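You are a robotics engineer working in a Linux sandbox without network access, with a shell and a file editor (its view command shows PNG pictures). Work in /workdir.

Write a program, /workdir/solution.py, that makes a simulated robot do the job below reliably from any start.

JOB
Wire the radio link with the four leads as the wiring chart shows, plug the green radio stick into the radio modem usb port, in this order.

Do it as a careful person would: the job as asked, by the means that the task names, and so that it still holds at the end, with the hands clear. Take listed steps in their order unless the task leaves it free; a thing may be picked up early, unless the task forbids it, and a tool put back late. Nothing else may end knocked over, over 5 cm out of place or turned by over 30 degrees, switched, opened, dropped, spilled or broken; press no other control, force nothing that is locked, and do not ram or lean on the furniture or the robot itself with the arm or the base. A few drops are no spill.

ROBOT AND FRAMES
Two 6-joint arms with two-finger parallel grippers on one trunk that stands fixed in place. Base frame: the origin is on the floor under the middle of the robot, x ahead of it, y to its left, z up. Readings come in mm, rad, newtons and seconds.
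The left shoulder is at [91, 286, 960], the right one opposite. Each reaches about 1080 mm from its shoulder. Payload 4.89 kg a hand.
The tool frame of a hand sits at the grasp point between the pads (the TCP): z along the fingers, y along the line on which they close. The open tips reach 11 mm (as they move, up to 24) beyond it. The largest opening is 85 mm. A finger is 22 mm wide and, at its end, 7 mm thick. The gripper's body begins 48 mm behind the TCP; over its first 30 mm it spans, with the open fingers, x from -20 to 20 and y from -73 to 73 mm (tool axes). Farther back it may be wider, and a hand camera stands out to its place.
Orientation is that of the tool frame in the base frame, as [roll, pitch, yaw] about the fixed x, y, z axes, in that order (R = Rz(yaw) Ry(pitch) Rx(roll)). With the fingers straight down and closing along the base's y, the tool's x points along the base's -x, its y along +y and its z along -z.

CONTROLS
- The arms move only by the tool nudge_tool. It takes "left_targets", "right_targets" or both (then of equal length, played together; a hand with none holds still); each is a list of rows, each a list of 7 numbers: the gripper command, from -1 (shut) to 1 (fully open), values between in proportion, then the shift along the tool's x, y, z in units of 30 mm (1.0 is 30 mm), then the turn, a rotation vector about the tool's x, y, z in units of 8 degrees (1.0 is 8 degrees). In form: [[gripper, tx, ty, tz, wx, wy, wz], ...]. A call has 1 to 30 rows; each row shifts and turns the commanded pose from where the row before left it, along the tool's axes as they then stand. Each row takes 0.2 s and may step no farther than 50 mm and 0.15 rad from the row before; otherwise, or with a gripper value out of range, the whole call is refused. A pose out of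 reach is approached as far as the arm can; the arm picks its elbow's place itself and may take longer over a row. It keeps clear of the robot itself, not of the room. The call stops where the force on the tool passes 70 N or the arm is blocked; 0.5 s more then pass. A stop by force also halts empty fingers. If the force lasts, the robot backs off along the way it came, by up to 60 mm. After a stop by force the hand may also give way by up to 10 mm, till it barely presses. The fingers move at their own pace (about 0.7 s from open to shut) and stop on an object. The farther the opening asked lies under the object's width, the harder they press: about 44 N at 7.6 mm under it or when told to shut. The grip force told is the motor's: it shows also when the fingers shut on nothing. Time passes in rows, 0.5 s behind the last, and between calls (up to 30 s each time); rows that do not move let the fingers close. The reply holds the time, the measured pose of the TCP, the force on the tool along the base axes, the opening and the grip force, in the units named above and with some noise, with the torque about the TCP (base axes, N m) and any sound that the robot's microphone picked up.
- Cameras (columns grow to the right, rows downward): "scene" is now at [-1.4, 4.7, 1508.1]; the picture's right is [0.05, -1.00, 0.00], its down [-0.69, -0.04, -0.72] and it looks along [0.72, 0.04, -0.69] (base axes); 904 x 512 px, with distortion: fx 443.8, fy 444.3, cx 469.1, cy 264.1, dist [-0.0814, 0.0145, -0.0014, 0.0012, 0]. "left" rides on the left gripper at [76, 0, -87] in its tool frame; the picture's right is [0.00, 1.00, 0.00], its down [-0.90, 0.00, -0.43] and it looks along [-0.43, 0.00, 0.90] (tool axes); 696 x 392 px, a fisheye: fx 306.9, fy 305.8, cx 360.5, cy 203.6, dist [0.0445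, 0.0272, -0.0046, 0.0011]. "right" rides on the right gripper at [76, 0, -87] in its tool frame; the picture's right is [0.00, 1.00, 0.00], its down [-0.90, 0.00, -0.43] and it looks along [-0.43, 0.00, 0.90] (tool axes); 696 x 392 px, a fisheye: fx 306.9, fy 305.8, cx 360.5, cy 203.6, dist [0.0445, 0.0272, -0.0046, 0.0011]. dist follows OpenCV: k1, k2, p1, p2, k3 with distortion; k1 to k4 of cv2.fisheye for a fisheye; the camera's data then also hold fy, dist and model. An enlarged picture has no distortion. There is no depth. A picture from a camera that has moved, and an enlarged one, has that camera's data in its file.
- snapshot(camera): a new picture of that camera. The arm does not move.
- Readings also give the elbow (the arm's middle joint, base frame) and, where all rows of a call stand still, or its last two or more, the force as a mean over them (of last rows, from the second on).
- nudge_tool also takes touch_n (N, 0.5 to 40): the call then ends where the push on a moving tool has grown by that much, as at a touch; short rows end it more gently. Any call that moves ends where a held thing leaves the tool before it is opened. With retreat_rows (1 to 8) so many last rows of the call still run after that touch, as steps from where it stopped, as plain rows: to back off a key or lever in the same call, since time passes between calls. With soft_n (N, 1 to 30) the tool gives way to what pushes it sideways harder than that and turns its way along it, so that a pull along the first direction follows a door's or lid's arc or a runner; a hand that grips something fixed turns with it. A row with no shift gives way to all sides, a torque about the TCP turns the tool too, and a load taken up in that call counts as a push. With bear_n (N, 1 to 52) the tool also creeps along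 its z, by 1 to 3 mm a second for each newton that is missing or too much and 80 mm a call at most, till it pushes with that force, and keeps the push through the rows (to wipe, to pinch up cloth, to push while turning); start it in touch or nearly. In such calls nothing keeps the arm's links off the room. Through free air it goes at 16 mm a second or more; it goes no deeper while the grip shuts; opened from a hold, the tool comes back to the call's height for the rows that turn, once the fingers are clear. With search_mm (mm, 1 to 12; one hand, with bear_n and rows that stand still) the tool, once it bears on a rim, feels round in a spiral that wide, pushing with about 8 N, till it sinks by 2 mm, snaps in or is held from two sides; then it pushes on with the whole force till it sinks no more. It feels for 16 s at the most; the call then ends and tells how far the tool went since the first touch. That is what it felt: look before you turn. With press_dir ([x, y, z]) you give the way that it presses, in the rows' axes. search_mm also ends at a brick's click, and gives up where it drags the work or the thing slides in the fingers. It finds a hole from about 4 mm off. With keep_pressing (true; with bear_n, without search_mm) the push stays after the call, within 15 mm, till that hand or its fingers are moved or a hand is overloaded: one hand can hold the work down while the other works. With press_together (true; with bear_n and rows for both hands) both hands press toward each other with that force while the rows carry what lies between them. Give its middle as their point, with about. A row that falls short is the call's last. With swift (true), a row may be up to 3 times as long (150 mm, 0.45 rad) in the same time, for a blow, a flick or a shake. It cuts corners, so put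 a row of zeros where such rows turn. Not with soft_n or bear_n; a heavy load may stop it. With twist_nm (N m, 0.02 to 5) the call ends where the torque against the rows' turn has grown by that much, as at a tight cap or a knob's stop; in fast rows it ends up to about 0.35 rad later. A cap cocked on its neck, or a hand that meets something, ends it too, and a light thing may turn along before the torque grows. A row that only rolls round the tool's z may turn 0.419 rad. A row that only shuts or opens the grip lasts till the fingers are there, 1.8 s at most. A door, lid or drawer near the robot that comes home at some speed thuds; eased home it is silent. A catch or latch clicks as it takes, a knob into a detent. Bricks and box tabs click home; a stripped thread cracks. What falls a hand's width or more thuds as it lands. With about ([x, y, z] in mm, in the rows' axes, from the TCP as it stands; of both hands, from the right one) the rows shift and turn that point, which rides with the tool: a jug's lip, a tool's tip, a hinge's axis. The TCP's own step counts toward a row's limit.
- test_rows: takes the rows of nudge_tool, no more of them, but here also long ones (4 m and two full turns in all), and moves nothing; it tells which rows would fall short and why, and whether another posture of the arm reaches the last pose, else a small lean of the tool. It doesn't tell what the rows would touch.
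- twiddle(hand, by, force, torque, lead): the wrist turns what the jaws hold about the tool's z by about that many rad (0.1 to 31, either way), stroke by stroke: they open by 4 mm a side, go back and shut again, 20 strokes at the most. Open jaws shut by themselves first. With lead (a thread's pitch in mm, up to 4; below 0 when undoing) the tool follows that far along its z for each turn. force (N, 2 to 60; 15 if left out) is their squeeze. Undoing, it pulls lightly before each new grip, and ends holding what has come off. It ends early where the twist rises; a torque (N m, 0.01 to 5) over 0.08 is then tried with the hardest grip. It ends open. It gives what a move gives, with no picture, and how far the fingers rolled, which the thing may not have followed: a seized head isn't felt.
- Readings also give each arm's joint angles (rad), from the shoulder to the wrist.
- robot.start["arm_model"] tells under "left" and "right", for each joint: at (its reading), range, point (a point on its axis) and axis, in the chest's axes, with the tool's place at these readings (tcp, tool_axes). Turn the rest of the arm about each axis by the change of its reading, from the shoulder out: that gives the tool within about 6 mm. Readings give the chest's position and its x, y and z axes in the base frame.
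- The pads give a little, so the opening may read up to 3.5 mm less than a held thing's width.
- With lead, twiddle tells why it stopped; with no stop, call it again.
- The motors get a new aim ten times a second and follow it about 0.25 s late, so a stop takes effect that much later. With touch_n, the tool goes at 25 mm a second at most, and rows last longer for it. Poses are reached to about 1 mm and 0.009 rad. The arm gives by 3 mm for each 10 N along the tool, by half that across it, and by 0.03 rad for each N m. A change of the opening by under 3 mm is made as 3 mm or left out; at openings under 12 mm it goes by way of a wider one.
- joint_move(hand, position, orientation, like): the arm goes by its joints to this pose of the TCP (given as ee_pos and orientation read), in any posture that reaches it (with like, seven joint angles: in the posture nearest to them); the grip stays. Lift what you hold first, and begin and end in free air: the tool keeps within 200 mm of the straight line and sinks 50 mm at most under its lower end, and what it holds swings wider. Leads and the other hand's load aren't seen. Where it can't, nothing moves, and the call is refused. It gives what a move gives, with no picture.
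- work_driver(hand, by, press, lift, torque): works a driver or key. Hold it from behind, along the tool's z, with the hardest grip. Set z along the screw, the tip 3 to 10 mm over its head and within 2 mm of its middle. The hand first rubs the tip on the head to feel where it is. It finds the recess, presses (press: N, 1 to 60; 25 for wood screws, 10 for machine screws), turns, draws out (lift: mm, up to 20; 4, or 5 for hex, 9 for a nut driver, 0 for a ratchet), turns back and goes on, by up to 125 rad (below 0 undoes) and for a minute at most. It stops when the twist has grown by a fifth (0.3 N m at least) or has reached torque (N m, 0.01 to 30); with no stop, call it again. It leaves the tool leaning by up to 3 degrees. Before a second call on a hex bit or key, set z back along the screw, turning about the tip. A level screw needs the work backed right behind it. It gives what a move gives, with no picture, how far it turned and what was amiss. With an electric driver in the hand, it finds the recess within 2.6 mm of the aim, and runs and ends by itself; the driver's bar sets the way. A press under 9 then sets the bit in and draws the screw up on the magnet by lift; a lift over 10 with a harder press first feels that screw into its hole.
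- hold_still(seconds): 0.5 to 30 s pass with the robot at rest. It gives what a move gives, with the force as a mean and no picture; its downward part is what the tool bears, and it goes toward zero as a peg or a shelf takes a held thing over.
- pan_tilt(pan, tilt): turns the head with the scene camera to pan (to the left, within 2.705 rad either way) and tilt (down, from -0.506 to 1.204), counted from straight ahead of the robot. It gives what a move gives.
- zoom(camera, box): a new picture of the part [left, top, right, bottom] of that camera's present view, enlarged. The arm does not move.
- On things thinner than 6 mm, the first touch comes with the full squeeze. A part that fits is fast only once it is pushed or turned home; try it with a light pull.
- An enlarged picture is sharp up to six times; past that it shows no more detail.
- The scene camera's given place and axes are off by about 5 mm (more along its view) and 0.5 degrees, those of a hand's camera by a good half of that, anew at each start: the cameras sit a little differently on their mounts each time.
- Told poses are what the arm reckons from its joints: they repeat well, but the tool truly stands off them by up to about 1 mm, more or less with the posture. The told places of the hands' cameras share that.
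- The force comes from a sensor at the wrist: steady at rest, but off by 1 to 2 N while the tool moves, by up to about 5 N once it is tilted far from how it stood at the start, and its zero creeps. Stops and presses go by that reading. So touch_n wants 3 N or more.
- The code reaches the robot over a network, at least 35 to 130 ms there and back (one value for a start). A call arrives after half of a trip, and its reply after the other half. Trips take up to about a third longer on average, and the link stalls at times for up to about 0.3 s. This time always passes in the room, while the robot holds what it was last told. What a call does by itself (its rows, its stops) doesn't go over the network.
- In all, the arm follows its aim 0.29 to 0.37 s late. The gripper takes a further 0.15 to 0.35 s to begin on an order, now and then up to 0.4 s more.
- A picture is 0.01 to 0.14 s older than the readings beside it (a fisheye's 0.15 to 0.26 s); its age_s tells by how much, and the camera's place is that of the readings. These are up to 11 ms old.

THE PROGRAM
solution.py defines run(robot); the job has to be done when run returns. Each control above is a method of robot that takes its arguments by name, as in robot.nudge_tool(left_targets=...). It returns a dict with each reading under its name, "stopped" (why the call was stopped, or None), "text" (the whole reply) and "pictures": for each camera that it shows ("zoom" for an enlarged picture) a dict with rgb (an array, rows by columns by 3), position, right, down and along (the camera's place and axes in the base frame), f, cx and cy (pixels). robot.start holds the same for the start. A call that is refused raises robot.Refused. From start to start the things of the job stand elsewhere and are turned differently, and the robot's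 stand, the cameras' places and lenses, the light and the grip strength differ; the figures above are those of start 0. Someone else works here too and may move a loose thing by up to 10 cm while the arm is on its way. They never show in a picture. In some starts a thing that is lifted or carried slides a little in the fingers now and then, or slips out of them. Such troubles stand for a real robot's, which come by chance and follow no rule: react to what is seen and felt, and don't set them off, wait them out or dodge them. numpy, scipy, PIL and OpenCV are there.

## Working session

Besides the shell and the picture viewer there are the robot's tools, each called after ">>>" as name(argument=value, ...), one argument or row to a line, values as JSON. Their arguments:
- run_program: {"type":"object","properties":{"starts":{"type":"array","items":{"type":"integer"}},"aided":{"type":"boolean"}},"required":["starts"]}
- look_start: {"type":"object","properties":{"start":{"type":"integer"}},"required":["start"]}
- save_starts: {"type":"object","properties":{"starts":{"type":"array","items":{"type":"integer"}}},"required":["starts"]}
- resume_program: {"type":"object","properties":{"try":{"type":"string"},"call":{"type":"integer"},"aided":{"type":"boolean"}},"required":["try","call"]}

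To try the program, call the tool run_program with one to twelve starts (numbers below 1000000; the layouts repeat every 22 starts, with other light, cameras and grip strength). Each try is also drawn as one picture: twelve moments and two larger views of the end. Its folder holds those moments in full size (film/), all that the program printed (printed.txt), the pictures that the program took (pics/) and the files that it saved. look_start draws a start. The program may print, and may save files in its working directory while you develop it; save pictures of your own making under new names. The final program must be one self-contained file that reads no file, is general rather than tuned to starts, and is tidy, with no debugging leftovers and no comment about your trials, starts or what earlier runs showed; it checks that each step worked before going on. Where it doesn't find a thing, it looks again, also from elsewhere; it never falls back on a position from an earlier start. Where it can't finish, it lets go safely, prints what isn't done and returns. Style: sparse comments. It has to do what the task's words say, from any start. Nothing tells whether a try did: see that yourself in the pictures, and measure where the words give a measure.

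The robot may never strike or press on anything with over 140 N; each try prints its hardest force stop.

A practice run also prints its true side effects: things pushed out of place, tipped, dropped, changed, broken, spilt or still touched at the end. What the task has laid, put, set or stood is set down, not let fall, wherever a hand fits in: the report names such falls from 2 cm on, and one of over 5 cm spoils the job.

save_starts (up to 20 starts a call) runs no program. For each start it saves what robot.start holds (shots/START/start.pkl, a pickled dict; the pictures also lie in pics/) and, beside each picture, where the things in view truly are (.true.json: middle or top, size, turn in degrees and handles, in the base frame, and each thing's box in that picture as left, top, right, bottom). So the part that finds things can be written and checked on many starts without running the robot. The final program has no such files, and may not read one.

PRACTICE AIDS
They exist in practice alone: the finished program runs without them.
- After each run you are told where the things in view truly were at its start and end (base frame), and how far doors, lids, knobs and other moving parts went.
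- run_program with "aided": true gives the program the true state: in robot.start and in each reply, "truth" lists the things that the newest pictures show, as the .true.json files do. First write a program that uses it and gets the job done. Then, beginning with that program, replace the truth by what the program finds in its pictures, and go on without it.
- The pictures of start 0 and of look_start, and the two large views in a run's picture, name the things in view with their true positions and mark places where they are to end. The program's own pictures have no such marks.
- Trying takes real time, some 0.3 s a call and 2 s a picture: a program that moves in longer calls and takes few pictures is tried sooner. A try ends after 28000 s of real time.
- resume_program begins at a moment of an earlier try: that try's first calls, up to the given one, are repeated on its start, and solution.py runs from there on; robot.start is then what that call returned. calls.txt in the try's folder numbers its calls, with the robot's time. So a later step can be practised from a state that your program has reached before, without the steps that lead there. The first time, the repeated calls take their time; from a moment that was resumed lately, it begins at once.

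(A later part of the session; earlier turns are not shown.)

```bash
cd /workdir; cat runs/046_start132/printed.txt; wc -l runs/046_start132/calls.txt; head -c 6000 runs/046_start132/calls.txt; cat replay.py
```

```text
Setback: the fingers did not close cleanly on the black plug
Setback: the fingers did not close cleanly on the black plug
Setback: the fingers did not close cleanly on the black plug
Setback: the fingers did not close cleanly on the black plug
Setback: the fingers did not close cleanly on the black plug
Setback: the fingers did not close cleanly on the black plug
Setback: the fingers did not close cleanly on the black plug
Setback: the fingers did not close cleanly on the black plug
Setback: the fingers did not close cleanly on the black plug
Setback: the black plug did not click into DC
568 runs/046_start132/calls.txt
1 5.4 s nudge_tool
2 8.2 s nudge_tool
3 8.4 s snapshot
4 8.8 s zoom
5 8.9 s zoom
6 9.1 s zoom
7 14.4 s nudge_tool
8 14.5 s snapshot
9 17.7 s nudge_tool
10 17.8 s snapshot
11 20.4 s nudge_tool
12 20.6 s snapshot
13 24.1 s nudge_tool
14 24.2 s snapshot
15 27.3 s nudge_tool
16 27.4 s snapshot
17 31.6 s nudge_tool
18 36.5 s nudge_tool
19 36.5 s snapshot
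20 39.9 s nudge_tool
21 40.0 s snapshot
22 42.5 s nudge_tool
23 42.7 s snapshot
24 46.3 s nudge_tool
25 46.5 s snapshot
26 49.7 s nudge_tool
27 49.8 s snapshot
28 54.6 s nudge_tool
29 54.7 s zoom
30 54.9 s zoom
31 55.0 s zoom
32 69.2 s test_rows
33 75.2 s nudge_tool
34 75.3 s zoom
35 76.6 s nudge_tool
36 78.4 s nudge_tool
37 80.0 s nudge_tool
38 93.9 s nudge_tool
39 96.1 s nudge_tool
40 102.5 s nudge_tool
41 103.9 s nudge_tool
42 105.5 s nudge_tool
43 110.2 s nudge_tool
44 110.3 s zoom
45 110.4 s zoom
46 110.5 s zoom
47 116.3 s test_rows
48 120.5 s nudge_tool
49 120.7 s zoom
50 121.9 s nudge_tool
51 123.6 s nudge_tool
52 125.2 s nudge_tool
53 141.1 s nudge_tool
54 144.4 s nudge_tool
55 149.1 s nudge_tool
56 153.7 s nudge_tool
57 155.3 s nudge_tool
58 156.9 s nudge_tool
59 161.6 s nudge_tool
60 161.7 s zoom
61 161.8 s zoom
62 161.9 s zoom
63 167.8 s test_rows
64 172.4 s nudge_tool
65 172.5 s zoom
66 173.8 s nudge_tool
67 175.6 s nudge_tool
68 177.4 s nudge_tool
69 191.3 s nudge_tool
70 196.1 s nudge_tool
71 202.9 s nudge_tool
72 204.3 s nudge_tool
73 205.9 s nudge_tool
74 210.5 s nudge_tool
75 210.7 s zoom
76 210.8 s zoom
77 210.9 s zoom
78 217.1 s test_rows
79 220.1 s nudge_tool
80 220.2 s zoom
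81 221.5 s nudge_tool
82 223.3 s nudge_tool
83 224.7 s nudge_tool
84 238.1 s nudge_tool
85 241.0 s nudge_tool
86 247.8 s nudge_tool
87 249.4 s nudge_tool
88 251.0 s nudge_tool
89 254.3 s nudge_tool
90 254.4 s zoom
91 254.5 s zoom
92 254.6 s zoom
93 260.1 s test_rows
94 265.6 s nudge_tool
95 265.7 s zoom
96 267.0 s nudge_tool
97 268.9 s nudge_tool
98 270.5 s nudge_tool
99 284.3 s nudge_tool
100 290.5 s nudge_tool
101 297.3 s nudge_tool
102 298.9 s nudge_tool
103 300.5 s nudge_tool
104 305.2 s nudge_tool
105 305.3 s zoom
106 305.4 s zoom
107 305.6 s zoom
108 311.7 s test_rows
109 316.1 s nudge_tool
110 316.2 s zoom
111 317.5 s nudge_tool
112 319.3 s nudge_tool
113 320.7 s nudge_tool
114 334.5 s nudge_tool
115 337.9 s nudge_tool
116 344.1 s nudge_tool
117 345.7 s nudge_tool
118 347.4 s nudge_tool
119 352.4 s nudge_tool
120 352.5 s zoom
121 352.6 s zoom
122 352.8 s zoom
123 359.0 s test_rows
124 363.5 s nudge_tool
125 363.6 s zoom
126 364.9 s nudge_tool
127 366.6 s nudge_tool
128 368.3 s nudge_tool
129 382.3 s nudge_tool
130 385.6 s nudge_tool
131 392.4 s nudge_tool
132 394.0 s nudge_tool
133 395.6 s nudge_tool
134 400.4 s nudge_tool
135 400.4 s zoom
136 400.6 s zoom
137 400.7 s zoom
138 410.6 s nudge_tool
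139 410.7 s zoom
140 411.8 s nudge_tool
141 412.8 s nudge_tool
142 414.5 s nudge_tool
143 416.1 s nudge_tool
144 417.5 s nudge_tool
145 418.9 s nudge_tool
146 419.1 s zoom
147 426.1 s nudge_tool
148 426.3 s zoom
149 427.8 s nudge_tool
150 427.9 s zoom
151 429.1 s nudge_tool
152 430.1 s nudge_tool
153 431.9 s nudge_tool
154 433.7 s nudge_tool
155 435.9 s nudge_tool
156 437.5 s nudge_tool
157 441.6 s nudge_tool
158 442.6 s nudge_tool
159 442.8 s zoom
160 442.9 s zoom
161 443.1 s zoom
162 452.4 s nudge_tool
163 452.5 s zoom
164 454.7 s nudge_tool
165 455.7 s nudge_tool
166 457.3 s nudge_tool
167 459.1 s nudge_tool
168 460.6 s nudge_tool
169 462.1 s nudge_tool
170 463.8 s nudge_tool
171 467.6 s nudge_tool
172 467.8 s zoom
173 467.9 s zoom
174 468.0 s zoom
175 477.1 s nudge_tool
176 477.2 s zoom
177 479.1 s nudge_tool
178 480.1 s nudge_tool
179 481.8 s nudge_tool
180 483.2 s nudge_tool
181 484.6 s nudge_tool
182 486.0 s nudge_tool
183 487.6 s nudge_tool
184 491.5 s nudge_tool
185 491.6 s zoom
186 491.7 s zoom
187 491.8 s zoom
188 500.6 s nudge_tool
189 500.7 s zoom
190 502.8 s nudge_tool
191 503.9 s nudge_tool
192 505.5 s nudge_tool
193 507.1 s nudge_tool
194 508.3 s nudge_tool
195 509.9 s nudge_tool
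196 511.5 s nudge_tool
197 515.4 s nudge_tool
198 515.5 s zoom
199 515.6 s zoom
200 515.8 s zoom
201 524.5 s nudge_tool
202 524.6 s zoom
203 526.9 s nudge_tool
204 527.9 s nudge_tool
205 529.6 s nudge_tool
206 531.0 s nudge_tool
207 532.2 s nudge_tool
208 533.6 s nudge_tool
209 535.2 s nudge_tool
210 539.1 s nudge_tool
211 539.2 s zoom
212 539.3 s zoom
213 539.4 s zoom
214 548.1 s nudge_tool
215 548.2 s zoom
216 550.2 s nudge_tool
217 551.2 s nudge_tool
218 552.8 s nudge_tool
219 554.2 s nudge_tool
220 555.6 s nudge_tool
221 557.0 s nudge_tool
222 558.7 s nudge_tool
223 562.6 s nudge_tool
224 562.7 s zoom
225 562.8 s zoom
226 562.9 s zoom
227 571.9 s nudge_tool
228 572.0 s zoom
229 573.9 s nudge_tool
230 574.9 s nudge_tool
231 576.5 s nudge_tool
232 577.9 s nudge_tool
233 579.1 s nudge_tool
234 580.5 s nudge_tool
235 582.2 s nudge_tool
236 586.1 s nudge_tool
237 586.2 s zoom
238 586.3 s zoom
239 586.4 s zoom
240 595.1 s nudge_tool
241 595.2 s zoom
242 597.1 s nudge_tool
243 598.1 s nudge_tool
244 599.8 s nudge_tool
245 601.2 s nudge_tool
246 602.6 s nudge_tool
247 604.0 s nudge_tool
248 605.6 s nudge_tool
249 609.5 s nudge_tool
250 609.6 s zoom
251 609.7 s zoom
252 609.8 s zoom
253 618.2 s nudge_tool
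254 618.3 s zoom
255 620.3 s nudge_tool
256 621.3 s nudge_tool
257 622.9 s nudge_tool
258 624.3 s nudge_tool
259 625.8 s nudge_tool
260 627.2 s nudge_tool
261 628.8 s nudge_tool
262 632.6 s nudge_tool
263 632.7 s zoom
264 632.9 s zoom
265 633.0 s zoom
266 641.7 s nudge_tool
267 641.9 s zoom
268 644.0 s nudge_tool
269 645.0 s nudge_tool
270 646.7 s nudge_tool
271 648.3 s nudge_tool
272 649.7 s nudge_tool
273 650.9 s nudge_tool
274 652.5 s nudge_tool
275 656.4 s nudge_tool
276 656.5 s zoom
277 656.6 s zoom
278 656.8 s zoom
279 665.9 s nudge_tool
280 666.0 s zoom
281 668.3 s nudge_tool
282 669.3 s nudge_tool
283 670.9 s nudge_tool
284 672.5 s nudge_tool
285 674.1 s nudge_tool
286 675.5 s nudge_tool
287 675.6 s zoom
288 682.6 s nudge_tool
289 682.7 s zoom
290 684.3 s nud# replay.py RUN [N] : replays survey + the first N sorting decisions of a (tidy) run from its pictures
import os,sys,glob,pickle; os.environ['OFFLINE']='0'
import lib; from lib import *
from cam import load
def setup(name):
    run='runs/'+name[:-1] if name.endswith('$') else glob.glob(f'runs/{name}*')[0]
    files=sorted(glob.glob(run+'/pics/*.png'),key=lambda f:int(os.path.basename(f).split('_')[0]))
    class Fake: pass
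    r=Fake(); r.start=pickle.load(open('shots/0/start.pkl','rb'))
    r.start['pictures']={c:load(f'{run}/pics/000_{c}.png') for c in ('scene','left','right')}
    job=Job(r); c=job.cell
    c.offsets={s:finger_offset(View(c.pictures[s]),View(c.pictures[s]).told*CAMERA.inv()) for s in ('left','right')}
    c.bench=locate_bench(View(c.pictures['scene']))
    rest=[f for f in files if not os.path.basename(f).startswith('000_')]
    last=max(i for i,f in enumerate(rest[:20]) if f.endswith('right.png'))
    for f in rest[:last+1]:
        cam=f.split('_')[-1][:-4].replace('zoom','scene'); c.note_ports(cam,View(load(f),c.mounts[cam]))
    scenes=[f for f in rest[last+1:] if f.endswith('zoom.png') and load(f)['position'][2]>1400]
    def plan(k):
        p=Plan((BENCH_FRONT-100,BENCH_RIGHT-40),(BENCH_BACK,BENCH_LEFT+25))
        for v in sorted([View(load(f),c.mounts['scene']) for f in scenes[3*k:3*k+3]],key=lambda v:v.focal[0]): p.add(v,c.bench,c.plugged_mask(v))
        return p
    return job,plan,scenes
def picture(job,plan):
    im=np.zeros(plan.source.shape+(3,),np.uint8)
    for view in plan.views:
        v,ok=view.sample(job.cell.bench(plan.points+UP*4)); im[ok]=v[ok]
    return np.ascontiguousarray(im[::-1,::-1,::-1][170:])
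if __name__=='__main__':
    log=[]; lib.trace=lambda *a: log.append(" ".join(map(lib._fmt,a)))
    Hand.transfer=lambda *a: None; Cell.look_down=lambda *a: None; Arm.can_follow=lambda *a: True
    Job.plug_in=lambda *a: log.append('PLUG IN')
    job,plan,scenes=setup(sys.argv[1]); ims=[]
    for k in range(int(sys.argv[2])):
        p=plan(k); job.cell.overview=lambda: p; log.clear(); ims.append(picture(job,p))
        try: job.wire_step()
        except Trouble as e: log.append('TROUBLE '+str(e))
        print(k,os.path.basename(scenes[3*k])[:4],*[l.replace("'","").replace('.0','') for l in log if l.startswith(('covers','moves','transfer','PLUG','TROU'))],sep=' | ')
    from mont import mont; mont(ims[:12],3,'v/a.png',list(range(12)),520)
```

View /workdir/runs/046_start132/film.png

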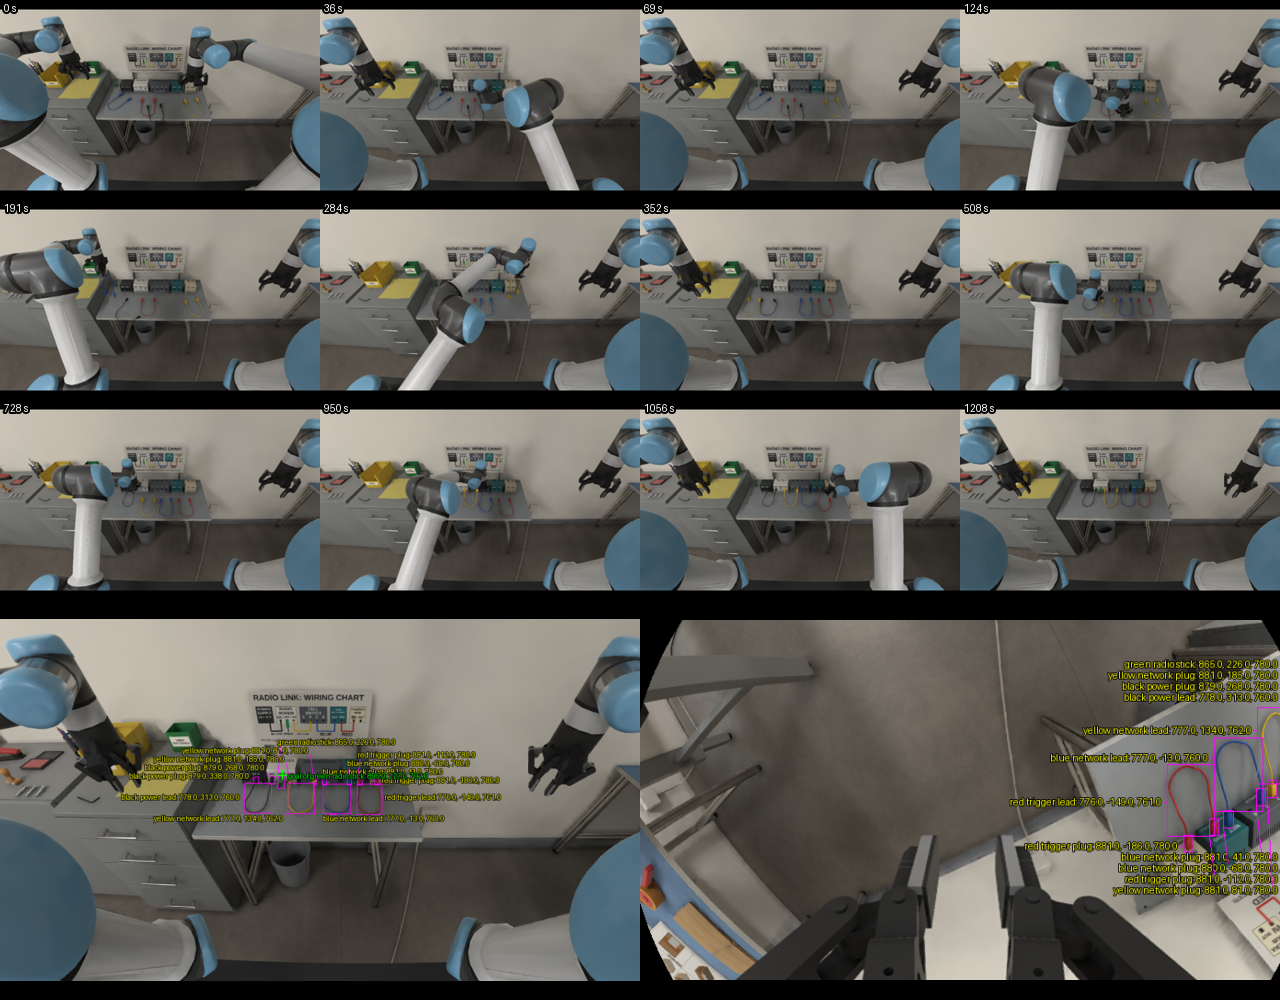

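```bash
cd /workdir && sed -n 880,1694p solution.py | head -c 29000
```

```text
        return mask

    def overview(self):
        plan = Plan((BENCH_FRONT - 100, BENCH_RIGHT - 40), (BENCH_BACK, BENCH_LEFT + 25))
        for view in sorted(self.scene_views(), key=lambda view: view.focal[0]):
            plan.add(view, self.bench, self.plugged_mask(view))
        return plan

    def look_down(self, plan, x, y):
        """Adds to the plan what a hand's camera sees from above this place."""
        for lean, arm in itertools.product((0.0, 0.3, 0.6), self.arms.values()):
            axes = tool_axes(0, lean)
            tool = Pose([x, y, 0] - axes @ (CAMERA.p + 290 * CAMERA.R[:, 2]), axes)
            if self.room(arm, [tool], 85) > 15:
                arm.opening = 85.0
                self.travel(arm, tool)
                view = self.look(arm.side)
                plan.add(view, self.bench, hand_mask(view, arm.gap) | self.plugged_mask(view), 330)
                return

    def survey(self):
        """Finds the bench and adjusts all three cameras on its ports."""
        self.bench = locate_bench(View(self.pictures["scene"]))
        for pan, tilt in ((0.15, 0.8), (0.6, 0.8), (-0.3, 0.8)):
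            if self.bench is None:
                self.robot.pan_tilt(pan=pan, tilt=tilt)
                self.bench = locate_bench(self.look("scene"))
        if self.bench is None:
            raise Trouble("the devices of the radio link were not found")
        self.homes = {side: self.find_home(arm) for side, arm in self.arms.items()}
        for side, arm in self.arms.items():
            arm.move(self.homes[side])
        self.note_ports("scene", self.look("scene"))
        for view in self.scene_views():
            self.note_ports("scene", view)
        for side, arm in self.arms.items():
            for y, heading, lean in SURVEY[side]:
                axes = tool_axes(*np.radians([heading, lean]))
                tool = Pose([0, y, PORT_HEIGHT] - axes @ (CAMERA.p + 220 * CAMERA.R[:, 2]), axes)
                if self.reach(arm, tool) > 15:
                    self.travel(arm, tool)
                    self.note_ports(side, self.look(side))
            if sum(side == sighting[0] for sighting in self.sightings) < 2:
                raise Trouble(f"the {side} hand's camera did not see the ports")


OPEN, NARROW, PINCH_OPEN = 38.0, 28.0, 20.0
LAID_WIDTH, LAID_END, LAID_PULL, HOME_SLACK = 120.0, -270.0, 24.0, 24.0
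SLOTS = range(int(BENCH_RIGHT) + 85, int(BENCH_LEFT) - 80, 10)
QUARTER = np.linspace(0, np.pi / 2, 9)


def plug_discs(colour, plug):
    """The plug as discs (x, y, radius) on the bench."""
    shape = SHAPES[colour]
    xs = np.arange(shape.end + 3, shape.tip - 2, 4)
    return np.c_[plug(np.outer(xs, [1, 0, 0]))[:, :2], np.where(abs(xs) < shape.half[0] - 3, shape.half[1], 5)]


def loop_discs(ports):
    """Where the cord of a lead that is plugged in at both ends hangs."""
    left, right = (PORTS[port][0][1] for port in ports)
    line = [(0, left), (-150, left), (-180, (left + right) / 2), (-150, right), (0, right)]
    line = resample(np.array(line), 5)
    return np.c_[line, np.full(len(line), 6)]


def touching(discs, others):
    """Which of the discs touch one of the others."""
    return (np.linalg.norm(discs[:, None, :2] - others[:, :2], axis=-1) < discs[:, None, 2] + others[:, 2]).any(1)


def finger_room(discs, point, heading, opening):
    """How far the discs keep from the open fingers and what lies between them."""
    local = abs((discs[:, :2] - point[:2]) @ rot(UP * heading)[:2, :2]) - [11, opening / 2 + 8]
    return np.min(np.linalg.norm(np.maximum(local, 0), axis=1) + np.minimum(local.max(1), 0) - discs[:, 2], initial=99)


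class Lead:
    """A loose lead with the one or two of its plugs that are in sight; its cord runs from the first."""

    def __init__(self, plan, colour, plugs):
        self.colour, self.plugs, self.cord = colour, plugs, plan.cord(colour, plugs)
        self.sense = 1 if cv2.contourArea(np.float32(self.cord), True) > 0 else -1
        self.shown = plan.read(ndimage.maximum_filter(np.minimum(plan.flat[colour], 1), 3), self.cord)
        self.cord_discs = np.c_[self.cord, np.full(len(self.cord), CORD_RADIUS)]
        self.plug_discs = [plug_discs(colour, plug) for plug in self.plugs]
        self.discs = np.concatenate([self.plug_discs[0][::-1], self.cord_discs, *self.plug_discs[1:]])
        self.span = (self.discs[:, 1] - self.discs[:, 2]).min(), (self.discs[:, 1] + self.discs[:, 2]).max()

    def hidden_by(self, plan, other):
        """How much of the lead's middle line shows the other's colour where they meet."""
        line = resample(np.c_[self.discs[:, :2], touching(self.discs, other.discs)], 1)
        line = line[line[:, 2] > 0.3]
        own, others = (np.minimum(plan.read(plan.flat[lead.colour], line), 1) for lead in (self, other))
        return np.maximum(others - own, 0).sum()

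    def lies_under(self, plan, other):
        """The black lead's line may follow its shadow, so a gap in a coloured cord counts for more."""
        hidden, hides = self.hidden_by(plan, other), other.hidden_by(plan, self)
        return hidden > 1 > hides if self.colour == "black" else hidden > 1 + hides * (other.colour != "black")

    def pinches(self, discs, failures):
        """Places to take the cord as (point, anticlockwise heading, length of the longer side), the best first."""
        found, n = [], len(self.cord)
        length = 5.0 * (n - 1) if len(self.plugs) == 2 else CORD_LENGTH
        for k in range(11, min(n - 4, round(length / 5) - 10)):
            way = self.sense * (self.cord[k + 2] - self.cord[k - 2])
            heading, near = np.arctan2(way[1], way[0]), min(5.0 * k, length - 5.0 * k)
            around = np.concatenate([discs, *self.plug_discs, self.cord_discs[:k - 6], self.cord_discs[k + 7:]])
            across = unit(heading + np.pi / 2)[:2]
            room = max(finger_room(around, self.cord[k] + off * across, heading, PINCH_OPEN) - abs(off) / 2
                       for off in (-4, 0, 4))
            side, shown = max(CORD_LENGTH - near, CORD_LENGTH / 2), self.shown[k - 3:k + 4].min()
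            doubt = 3 * max(8 - room, 0) + 150 * (room < 1) + 500 * max(0.6 - shown, 0)
            doubt += sum(6 * max(30 - np.linalg.norm(self.cord[k] - point[:2]), 0) for point in failures)
            if shown > 0.2 and room > -8:
                found.append((side + doubt, np.r_[self.cord[k], CORD_RADIUS], heading, side))
        return [f[1:] for f in sorted(found, key=lambda f: f[0])]

    def ready(self, home, discs):
        """Whether it lies in front of its ports with both plugs free to be taken."""
        if len(self.plugs) < 2:
            return False
        for k, plug in enumerate(self.plugs):
            around = np.concatenate([discs, self.plug_discs[1 - k], self.cord_discs[6:-6]])
            if abs(plug.heading) > 1.0 or finger_room(around, plug.p, plug.heading, NARROW) < 2:
                return False
        return home - 115 < self.span[0] and self.span[1] < home + 115 and abs(np.mean(self.span) - home) < 45


def pinch(point, heading, tilt=0.0):
    """The tool's pose with a cord at point, running along heading between the ends of the pads."""
    axes = rot([0, -tilt, 0]) @ tool_axes(heading, 0)
    return Pose(point - axes[:, 2] * (tip_length(5) - CORD_RADIUS), axes)


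def cord_path(cell, arm, way, heading):
    """Poses that take a pinched cord along a way, tilting the hand where the reach is short, or None."""
    tools = []
    for point in way:
        tilts = np.arange(0, min(0.01 * point[2], 0.8), 0.07)
        tools.append(next((tool for tool in (pinch(point, heading, tilt) for tilt in tilts)
                           if cell.reach(arm, tool) > 14), None))
        if tools[-1] is None:
            return None
    return tools if cell.room(arm, tools[::2] + tools[-1:], PINCH_OPEN) > 8 else None


def hanging_height(cell, side):
    return side + (95 if cell.plugged else 65)


def lifting(cell, lead, point, side):
    """An arc up and over the plugs, so that they leave the bench without being dragged."""
    over = np.mean([*(plug.p[:2] for plug in lead.plugs), lead.cord[-1]][:2], axis=0)
    over = np.array([np.clip(over[0], BENCH_FRONT + 70, -60), np.clip(over[1], SLOTS[0], SLOTS[-1]), point[2]])
    arc = [over + (point - over) * np.cos(u) + UP * side * np.sin(u) for u in QUARTER]
    return [*arc, np.r_[over[:2], hanging_height(cell, side)]]


def laying(cell, slot, side, cramped=0):
    """An arc down and towards the robot, then a short pull that leaves the lead flat and without strain."""
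    end = np.array([min(LAID_END + 12 * cramped, -40 - side - LAID_PULL), slot, CORD_RADIUS + 7.5])
    arc = [end + [LAID_PULL + (side - 20) * (1 - np.sin(u)), 0, (side - 3) * np.cos(u)] for u in QUARTER]
    return [np.r_[arc[0][:2], hanging_height(cell, side)], *arc, end]


def splay(side):
    """How much farther a lead may spread to one side when it is held off its middle."""
    return 1.3 * max(side - CORD_LENGTH / 2 - 5, 0)


def sorting(spans, covers, homes, ready, slots, blocked):
    """The shortest list of moves (colour, slot) that leaves each lead by itself in front of its ports, or None.

    covers lists pairs (upper, lower). slots tells where a lead can go and with what splay,
    by its colour or by the slot it was laid in.
    """
    colours = list(spans)

    def astray(state):
        return sum(colour not in ready if slot is None else abs(slot - homes[colour]) > HOME_SLACK
                   for colour, slot in zip(colours, state))

    start, count, done = (None,) * len(colours), itertools.count(), set()
    queue = [(0, 0, 0, start, [])]
    while queue and len(done) < 20000:
        _, _, cost, state, moves = heapq.heappop(queue)
        if not astray(state):
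            return moves
        if state in done:
            continue
        done.add(state)
        places = dict(zip(colours, state))
        for k, colour in enumerate(colours):
            taken = blocked + [spans[c] if s is None else (s - LAID_WIDTH / 2 - 6, s + LAID_WIDTH / 2 + 6)
                               for c, s in places.items() if c != colour]
            splays = slots[colour if places[colour] is None else places[colour]]
            gaps = {s: min((max(low - s, s - high) for low, high in taken), default=999) - LAID_WIDTH / 2 for s in splays}
            free = {s: 0.008 * min(abs(s - homes[colour]), HOME_SLACK) + 0.015 * (splays[s] + max(14 + splays[s] - gap, 0))
                    for s, gap in gaps.items() if gap > 0}
            edges = [s for s in free if s - SLOTS.step not in free or s + SLOTS.step not in free]
            at_home = sorted((s for s in free if abs(s - homes[colour]) <= HOME_SLACK), key=free.get)
            covered = sum(places[top] is None and places[colour] is None for top, under in covers if under == colour)
            for slot in set(edges + at_home[:1]):
                after = state[:k] + (slot,) + state[k + 1:]
                spent = cost + 1 + 6 * covered + free[slot]
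                heapq.heappush(queue, (spent + 1.2 * astray(after), next(count), spent, after, moves + [(colour, slot)]))
    return None


def gathering(spans, covers, ready, slots, blocked):
    """Where the leads lie too far spread to be sorted: the move that takes up the most room and covers the least."""
    moves = []
    for colour, (low, high) in spans.items():
        taken = np.array(blocked + [span for c, span in spans.items() if c != colour] + [(0, 0)])
        covered = sum(under == colour for _, under in covers)
        for slot in slots[colour]:
            overlap = np.minimum(taken[:, 1], slot + LAID_WIDTH / 2) - np.maximum(taken[:, 0], slot - LAID_WIDTH / 2)
            cost = np.maximum(overlap, 0).sum() + 400 * covered + 200 * (colour in ready) - (high - low)
            moves.append((cost, colour, slot))
    return [min(moves)[1:]] if moves else None


HOVER, CARRY_HEIGHT, STROKE = 45.0, 53.0, 40.0
LIGHT_PUSH, FIRM_PUSH = 15.0, 46.0
ON_BENCH = (9, 9, 1.5, 0.15, 0.2, 0.35)  # how far a fit may go from its start: mm along x, y, z and rad about them
IN_HAND = (6, 0.7, 4, 0.03, 0.2, 0.04)
IN_PORT = (6, 3, 3, 0.05, 0.05, 0.05)


def grip_of(colour, lean, scant=False):
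    """Where a plug sits in the tool frame, with the fingertips just short of its underside or else far up and ahead."""
    c, s, tip, half = np.cos(lean), np.sin(lean), tip_length(20), SHAPES[colour].half
    back = max(tip * s + 11 * c - half[0] + 5, 18 * s - 8 * scant)
    return Pose([-back, 0, tip * c + 11 * s + 1.2 + 2.5 * scant - half[2]], tool_axes(0, lean)).inv()


def behind(colour, end, lean, tilt, skew):
    """Where a plug lies in the tool frame when the outside of the shut fingers is 6 mm off one of its ends."""
    shape = SHAPES[colour]
    axes = rot([0, -lean, 0]) @ rot([-tilt, 0, 0]) @ tool_axes(-np.pi / 2, 0)
    edge = np.array([[-11, -7.5, tip_length(0)], [11, -7.5, tip_length(0)]]) @ axes.T
    tool = Pose(np.array([12.5 + 11 * np.tan(lean), 0, 2 - shape.half[2]]) - [*edge.mean(0)[:2], edge[:, 2].min()], axes)
    corner = [shape.end, 0, 0] if end else [shape.tip, np.clip(40 * skew, -5, 5), 0]
    return (Pose.level(corner, end + skew) * tool).inv()


def open_lane(plug):
    """The y at which the bench has most room for a plug that lies there."""
    return ROW_LEFT + 70 if plug.p[1] > ROW_LEFT - 60 else np.clip(plug.p[1], -200, 300)


def sliding(plug, grip, stroke):
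    """The tool's way down to a plug and on; it rises a little, as a slanting finger would else wedge the plug."""
    tool = plug * grip.inv()
    return [tool.shifted(UP * 22), tool, tool.shifted(plug.R @ stroke + UP * 2)]


def carrying(colour, plug, port):
    """The plug's way from where it lies to just in front of the port, round the devices and over the cords."""
    front = seat(colour, port).shifted([SHAPES[colour].half[0] - SHAPES[colour].tip - 6, 0, 1])
    x, y, _ = plug.p
    lane = max(y, ROW_LEFT + 42 + 35 * abs(np.sin(plug.heading))) if x > 0 and y > 0 else y
    out = [(x, y), (x, lane), *((ahead, lane) for ahead in (DEVICE_DEPTH, DEVICE_DEPTH / 2, 0, -75) if ahead < x)]
    return [*(Pose([*point, CARRY_HEIGHT], plug.R) for point in out),
            *(Pose([x, front.p[1], CARRY_HEIGHT]) for x in (max(out[-1][0], -110), front.p[0] - 10)), front]


class Hand:
    """What one arm does with plugs and cords."""

    def __init__(self, cell, arm):
        self.cell, self.arm = cell, arm
        self.colour = self.grip = self.sighted = self.hanging = None

    @property
    def tool(self):
        return self.cell.where(self.arm)

    @property
    def plug(self):
        return self.tool * self.grip

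    def guarded(self, *tools, force=8.0, step=20.0):
        """Moves slowly and ends at a touch; tells whether the way was free."""
        stopped = self.arm.follow([self.cell.bench * tool for tool in tools], step, touch_n=force)
        return not stopped and np.linalg.norm(self.tool.p - tools[-1].p) < 7

    def fit(self, colour, guess, spread, others=(), enough=0.7):
        """The plug near guess, or near other poses given from there, as a close-up shows it, or None."""
        bench, best = self.cell.bench, (None, 0.0)
        view = self.cell.look(self.arm.side, guess(corners((-50, -32, -7), (42, 32, 8))))
        hidden = hand_mask(view, self.arm.gap)
        least = 0.8 * len(contour(view, colour, bench * guess, hidden)[0])
        for start in (guess, *(guess * other for other in others)):
            found = fit_plug(view, colour, bench * start, spread, hidden, least, spread == ON_BENCH)
            if found[1] > best[1] + 0.04:
                best = found
            if best[1] > 0.9:
                break
        return bench.inv() * best[0] if best[1] > enough else None

    def hover_over(self, colour, guess, grip):
        """Goes over the plug and gives its pose as seen from there, or None."""
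        shifted = [Pose.level([x, y, 0], turn) for x, y, turn in (
            (0, 0, 0), (0, 10, 0), (0, -10, 0), (12, 0, 0), (-12, 0, 0), (4, 12, -0.5), (4, -12, 0.5))]
        tipped = [Pose([0, 0, 0], rot([roll, pitch, 0])) for roll, pitch in ((0, 0.25), (0.5, 0), (-0.5, 0))]
        others = [Pose.level([0, 0, 0], flip) * pose for flip in (0, np.pi) for pose in shifted + tipped][1:]
        self.cell.travel(self.arm, (guess * grip.inv()).shifted(UP * HOVER))
        plug = self.fit(colour, lying(colour, guess), ON_BENCH, others)
        if plug is None:
            return None
        pitch = -np.arcsin(plug.R[2, 0])
        return lying(colour, plug, pitch if abs(pitch) > 0.05 else 0.0)

    def close_on(self, colour, plug, grip):
        """Comes down round the plug and shuts in stages, which tells if anything else is between the pads."""
        arm, tool, width = self.arm, plug * grip.inv(), 2 * SHAPES[colour].half[1]
        if self.cell.room(arm, [tool], round(arm.opening)) < 0.5:
            raise Trouble(f"there is no room for the hand at the {colour} plug")
        self.cell.move(arm, tool.shifted(UP * 22), exact=True)
        if not self.guarded(tool, force=5) and self.tool.p[2] > tool.p[2] + 2:
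            raise Trouble(f"something is in the fingers' way at the {colour} plug")
        arm.fingers(width + 6)
        arm.fingers(width + 1.5)
        if arm.squeeze < 2.5 or arm.gap < width + 0.7:
            arm.fingers(0)
        if arm.opening > 0 or abs(arm.gap - width) > 1.6:
            raise Trouble(f"the fingers did not close cleanly on the {colour} plug")
        self.colour, self.grip = colour, self.square(self.tool.inv() * plug)
        self.sighted = self.sight_grip(self.grip)

    @staticmethod
    def square(grip):
        """The same place in the hand, but centred between the pads and flat against them."""
        return Pose(grip.p * [1, 0, 1], rot([0, np.arctan2(-grip.R[2, 0], grip.R[0, 0]), 0]))

    def sight_grip(self, expected):
        plug = self.fit(self.colour, self.tool * expected, IN_HAND, enough=0.45)
        if plug is None:
            raise Trouble(f"the {self.colour} plug is not properly in the hand")
        return self.square(self.tool.inv() * plug)

    def mind_slip(self):
        """Looks whether the plug has slid in the fingers and allows for it; tells whether it had."""
        sighted = self.sight_grip(self.sighted)
        outline = [CAMERA.inv()(grip(SHAPES[self.colour].body)) for grip in (self.sighted, sighted)]
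        moved = np.linalg.norm(np.subtract(*[p[:, :2] / p[:, 2:] for p in outline]), axis=1).mean() * outline[0][:, 2].mean()
        slip = self.sighted.inv() * sighted
        if moved < 0.9:
            return False
        self.grip, self.sighted = self.grip * slip, sighted
        return True

    def carry(self, *plugs):
        tools = [plug * self.grip.inv() for plug in plugs]
        if self.cell.room(self.arm, tools, round(self.arm.gap)) < 0.5:
            raise Trouble(f"the {self.colour} plug sits badly in the hand")
        way = resample([tool.p for tool in (self.tool, *tools)], 5)
        if not self.guarded(*tools, force=8):
            nearest = np.linalg.norm(way - self.tool.p, axis=1).argmin()
            self.guarded(Pose(way[max(nearest - 5, 0)], self.tool.R), force=12)
            raise Trouble(f"the {self.colour} plug was caught or lost on its way")

    def let_go(self):
        """Opens a little and draws the fingers out the way they point."""
        self.arm.fingers(max(self.arm.gap + 11, min(self.arm.opening, OPEN)))
        self.colour = self.grip = self.hanging = None
        tool = self.tool
        way = [tool.shifted(UP * up - tool.R[:, 2] * out) for out, up in ((22, 0), (30, 18))]
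        self.arm.follow([self.cell.bench * tool for tool in way], 15)

    def press(self, force, **options):
        """Pushes the held plug along its axis; tells whether it clicked home."""
        self.arm.call([STILL] * 5, press_dir=list(self.grip.R[:, 0]), bear_n=force, **options)
        return self.arm.heard("snap")

    def entered(self):
        return self.plug.p[0] + SHAPES[self.colour].tip > 4

    def push_home(self, port, feel=False):
        """Pushes the nose into the port, feeling for it if need be, and then home; tells whether it clicked."""
        clicked = not feel and self.press(LIGHT_PUSH)
        if not clicked and not self.entered():
            clicked = self.press(LIGHT_PUSH, search_mm=4)
        if clicked or self.entered() and self.press(FIRM_PUSH):
            self.cell.plugged[port] = self.colour
            self.let_go()
        return port in self.cell.plugged

    def plug_in(self, port):
        *way, front = carrying(self.colour, self.plug, port)
        self.carry(*way)
        for attempt, (lower, pitch) in enumerate(((0, 0), (0, 0), (0, 0.08), (1.5, -0.08), (0, -0.06))):
            self.grip *= Pose([0, 0, 0], rot([0, pitch, 0]))
            for _ in range(3):
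                self.mind_slip()
                self.carry(front)
                if not self.mind_slip():
                    break
            self.cell.move(self.arm, front.shifted([4, 0, -lower]) * self.grip.inv(), step=10, exact=True)
            if self.push_home(port, feel=attempt > 0):
                return
            self.guarded(self.tool.shifted([front.p[0] - 6 - self.plug.p[0], 0, 0]), force=35, step=8)
        raise Trouble(f"the {self.colour} plug did not click into {port}")

    def set_down(self, place):
        self.carry(*carrying(self.colour, self.plug, STICK_PORT)[:-3], Pose([*place.p[:2], CARRY_HEIGHT]))
        self.guarded(place.shifted(UP * -1) * self.grip.inv(), force=4, step=8)
        self.let_go()

    def inspect(self, colour, port):
        """How far the plug stands out of the port as a close-up from over it shows, or None if it isn't there."""
        home = seat(colour, port)
        plug = self.fit(colour, home, IN_PORT, [Pose([-6, 0, 0])])
        if plug is None:
            return None
        sight, off = plug.p - (self.tool * CAMERA).p, home.p - plug.p
        return off[0] - off[2] * sight[0] / sight[2]

    def sees_empty(self, port):
        view = self.cell.look(self.arm.side, PORTS[port][0] + corners((0, -30, -25), (0, 30, 25)))
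        return port in find_ports(view, self.cell.bench, 4, [port])

    def spot_cord(self, colour, point, heading):
        """Where a close-up shows the cord that passes near point, set off so far that the fingers miss other cords."""
        view = self.cell.look(self.arm.side, point + corners((-55, -55, 0), (55, 55, 0)))
        shown = np.float32(1 - hand_mask(view, self.arm.gap))
        maps = {name: np.minimum(image, 1) * shown for name, image in colour_maps(view, self.cell.bench).items()}
        images = maps.pop(colour), np.max(list(maps.values()), axis=0)
        shifts, found = np.arange(-50, 50.1, 0.5), []
        for turn in np.arange(-0.4, 0.41, 0.1):
            points = self.cell.bench(Pose.level(point, heading + turn)(grid(np.arange(-11, 12), shifts, 0)))
            own, others = (view.sample(points, image)[0].mean(0) for image in images)
            match = ndimage.uniform_filter1d(own, 9) - 0.004 * abs(shifts) - (abs(shifts) > 34)
            for off in np.arange(-5, 6):
                shift = shifts[match.argmax()] + off
                beyond = abs(shifts - shift) - PINCH_OPEN / 2
                blocked = others[beyond < 9].sum() + own[(beyond > -1) & (beyond < 9)].sum()
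                found.append((match.max() - 0.1 * abs(turn) - 0.02 * abs(off) - 0.1 * blocked, match.max(), shift, turn))
        _, match, shift, turn = max(found)
        if match < 0.45:
            raise Trouble(f"the {colour} cord is not where it was seen")
        return Pose.level(point, heading + turn)([0, shift, 0]), heading + turn

    def transfer(self, colour, point, heading, lift, lay):
        """Pinches the cord, lifts the whole lead and lays it down again."""
        cell, arm = self.cell, self.arm
        arm.opening = PINCH_OPEN
        for _ in range(2):
            cell.travel(arm, pinch(point, heading).shifted(UP * HOVER))
            guess, (point, heading) = point, self.spot_cord(colour, point, heading)
            if np.linalg.norm(point - guess) < 9:
                break
        tool = pinch(point, heading)
        cell.move(arm, tool.shifted(UP * HOVER), tool.shifted(UP * 12))
        droop = np.clip(0.15 * (BENCH_FRONT - 12 - point[0]), 0, 5)
        self.guarded(tool.shifted(UP * (-3 - droop)), force=3.5, step=4)
        if self.tool.p[2] > tool.p[2] + 2.5:
            raise Trouble(f"something is in the fingers' way at the {colour} cord")
        self.hanging = lift[::-1]
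        arm.fingers(0)
        if not 1.2 < arm.gap < 5.5:
            raise Trouble(f"the fingers did not close cleanly on the {colour} cord")
        if not self.guarded(*lift[1:], force=8):
            raise Trouble(f"the {colour} lead was caught or lost as it was lifted")
        self.hanging = lay
        cell.move(arm, lay[0], step=25)
        cell.move(arm, *lay[1:], step=15)
        arm.opening = OPEN
        self.let_go()

    def slide(self, colour, plug, grip, stroke):
        """Comes down round a plug, or behind it with the fingers shut, and slides it; gives its likely new pose."""
        (above, down, end), opening = sliding(plug, grip, stroke), self.arm.opening
        if self.cell.room(self.arm, [above, down, end], opening) < 0.5:
            raise Trouble(f"there is no room for the hand at the {colour} plug")
        self.cell.move(self.arm, above, exact=True)
        if not self.guarded(down, force=5):
            raise Trouble(f"something is in the fingers' way at the {colour} plug")
        if opening:
            self.arm.fingers(2 * SHAPES[colour].half[1] - 1)
        self.guarded(end, force=12)
        went = (self.tool.p - down.p) * [1, 1, 0]
        back = went * (0 if opening else -6) / max(np.linalg.norm(went), 6)
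        self.arm.fingers(opening)
        self.cell.move(self.arm, self.tool.shifted(back + UP * 3), self.tool.shifted(back + UP * HOVER), step=15)
        return plug.shifted(went if opening else (went + back) / 2)

    def give_up(self):
        """Sets down what is still in the hand and rises."""
        if self.hanging and self.arm.gap > 0.7:
            nearest = np.argmin([np.linalg.norm(tool.p - self.tool.p) for tool in self.hanging])
            self.guarded(*self.hanging[nearest:], force=5)
        elif self.colour and self.arm.gap > 8:
            tool, plug = self.tool, self.plug
            if plug.p[0] > -70 and plug.p[1] < ROW_LEFT:
                self.guarded(tool.shifted([-70 - plug.p[0], 0, 0]), force=30)
            self.guarded(self.tool.shifted(UP * (SHAPES[self.colour].half[2] - plug.p[2])), force=4)
        if self.arm.opening == 0 or self.tool.p[2] < 70:
            if self.hanging and self.cell.room(self.arm, [self.tool], round(OPEN)) > 3:
                self.arm.opening = OPEN
            self.let_go()


STEPS = [(colour, port) for colour in LEADS for port in WIRING[colour]] + [("green", STICK_PORT)]
BENCH_SPOTS = [(-170, y) for y in (380, 200, 20, -170)]
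STICK_SPOTS = [(40, 470), (130, 440), (-120, 430), (130, 300)] + BENCH_SPOTS
LEANS = np.radians([16, 20, 24, 12, 8, 28, 32])
SKEWS = (0, 0.08, -0.08, 0.16, -0.16, 0.27, -0.27)
ROLLS = (0.12, -0.12, 0.2, -0.2, 0.28, -0.28)
MAYBE_OUT, PLAINLY_OUT = 1.3, 2.2  # mm by which a plug seems to stand out of its port


class Job:
    def __init__(self, robot):
        self.cell = Cell(robot)
        self.hands = [Hand(self.cell, arm) for arm in self.cell.arms.values()]
        self.laid_home = dict.fromkeys(LEADS, 0)
        self.laid = {colour: [] for colour in LEADS}
        self.misses = dict.fromkeys(SHAPES, 0)
        self.bad_pinches = {colour: [] for colour in LEADS}
        self.phantoms = {colour: [] for colour in SHAPES}
        self.slots, self.sought, self.pushed_again = {}, set(), set()
        self.unsure, self.checked, self.gathered = [], False, 0

    def open_ports(self, colour):
        return [port for port in WIRING[colour] if port not in self.cell.plugged]

    def find(self, plan, colour, count, spots):
        """The loose plugs of a colour. With too few it looks from nearer by, then in the ports, then makes do."""
        phantoms = self.phantoms[colour]
        for spot in [*spots, None]:
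            ranked = [(0.2 * sum(np.linalg.norm(plug.p - p) < 15 for p in phantoms) - fit, plug)
                      for fit, plug in plan.find(colour, count + len(phantoms)) if fit > 0.48]
            found = [plug for _, plug in sorted(ranked, key=lambda r: r[0])[:count]]
            if len(found) == count:
                self.sought.discard(colour)
                return found
            if spot:
                self.cell.look_down(plan, *spot)
        if found and colour in self.sought:
            return found
        self.sought.add(colour)
        self.unsure += [step for step in self.missing() if step[0] == colour]
        raise Trouble(f"a {colour} plug is nowhere to be seen")

    def loops(self):
    
```

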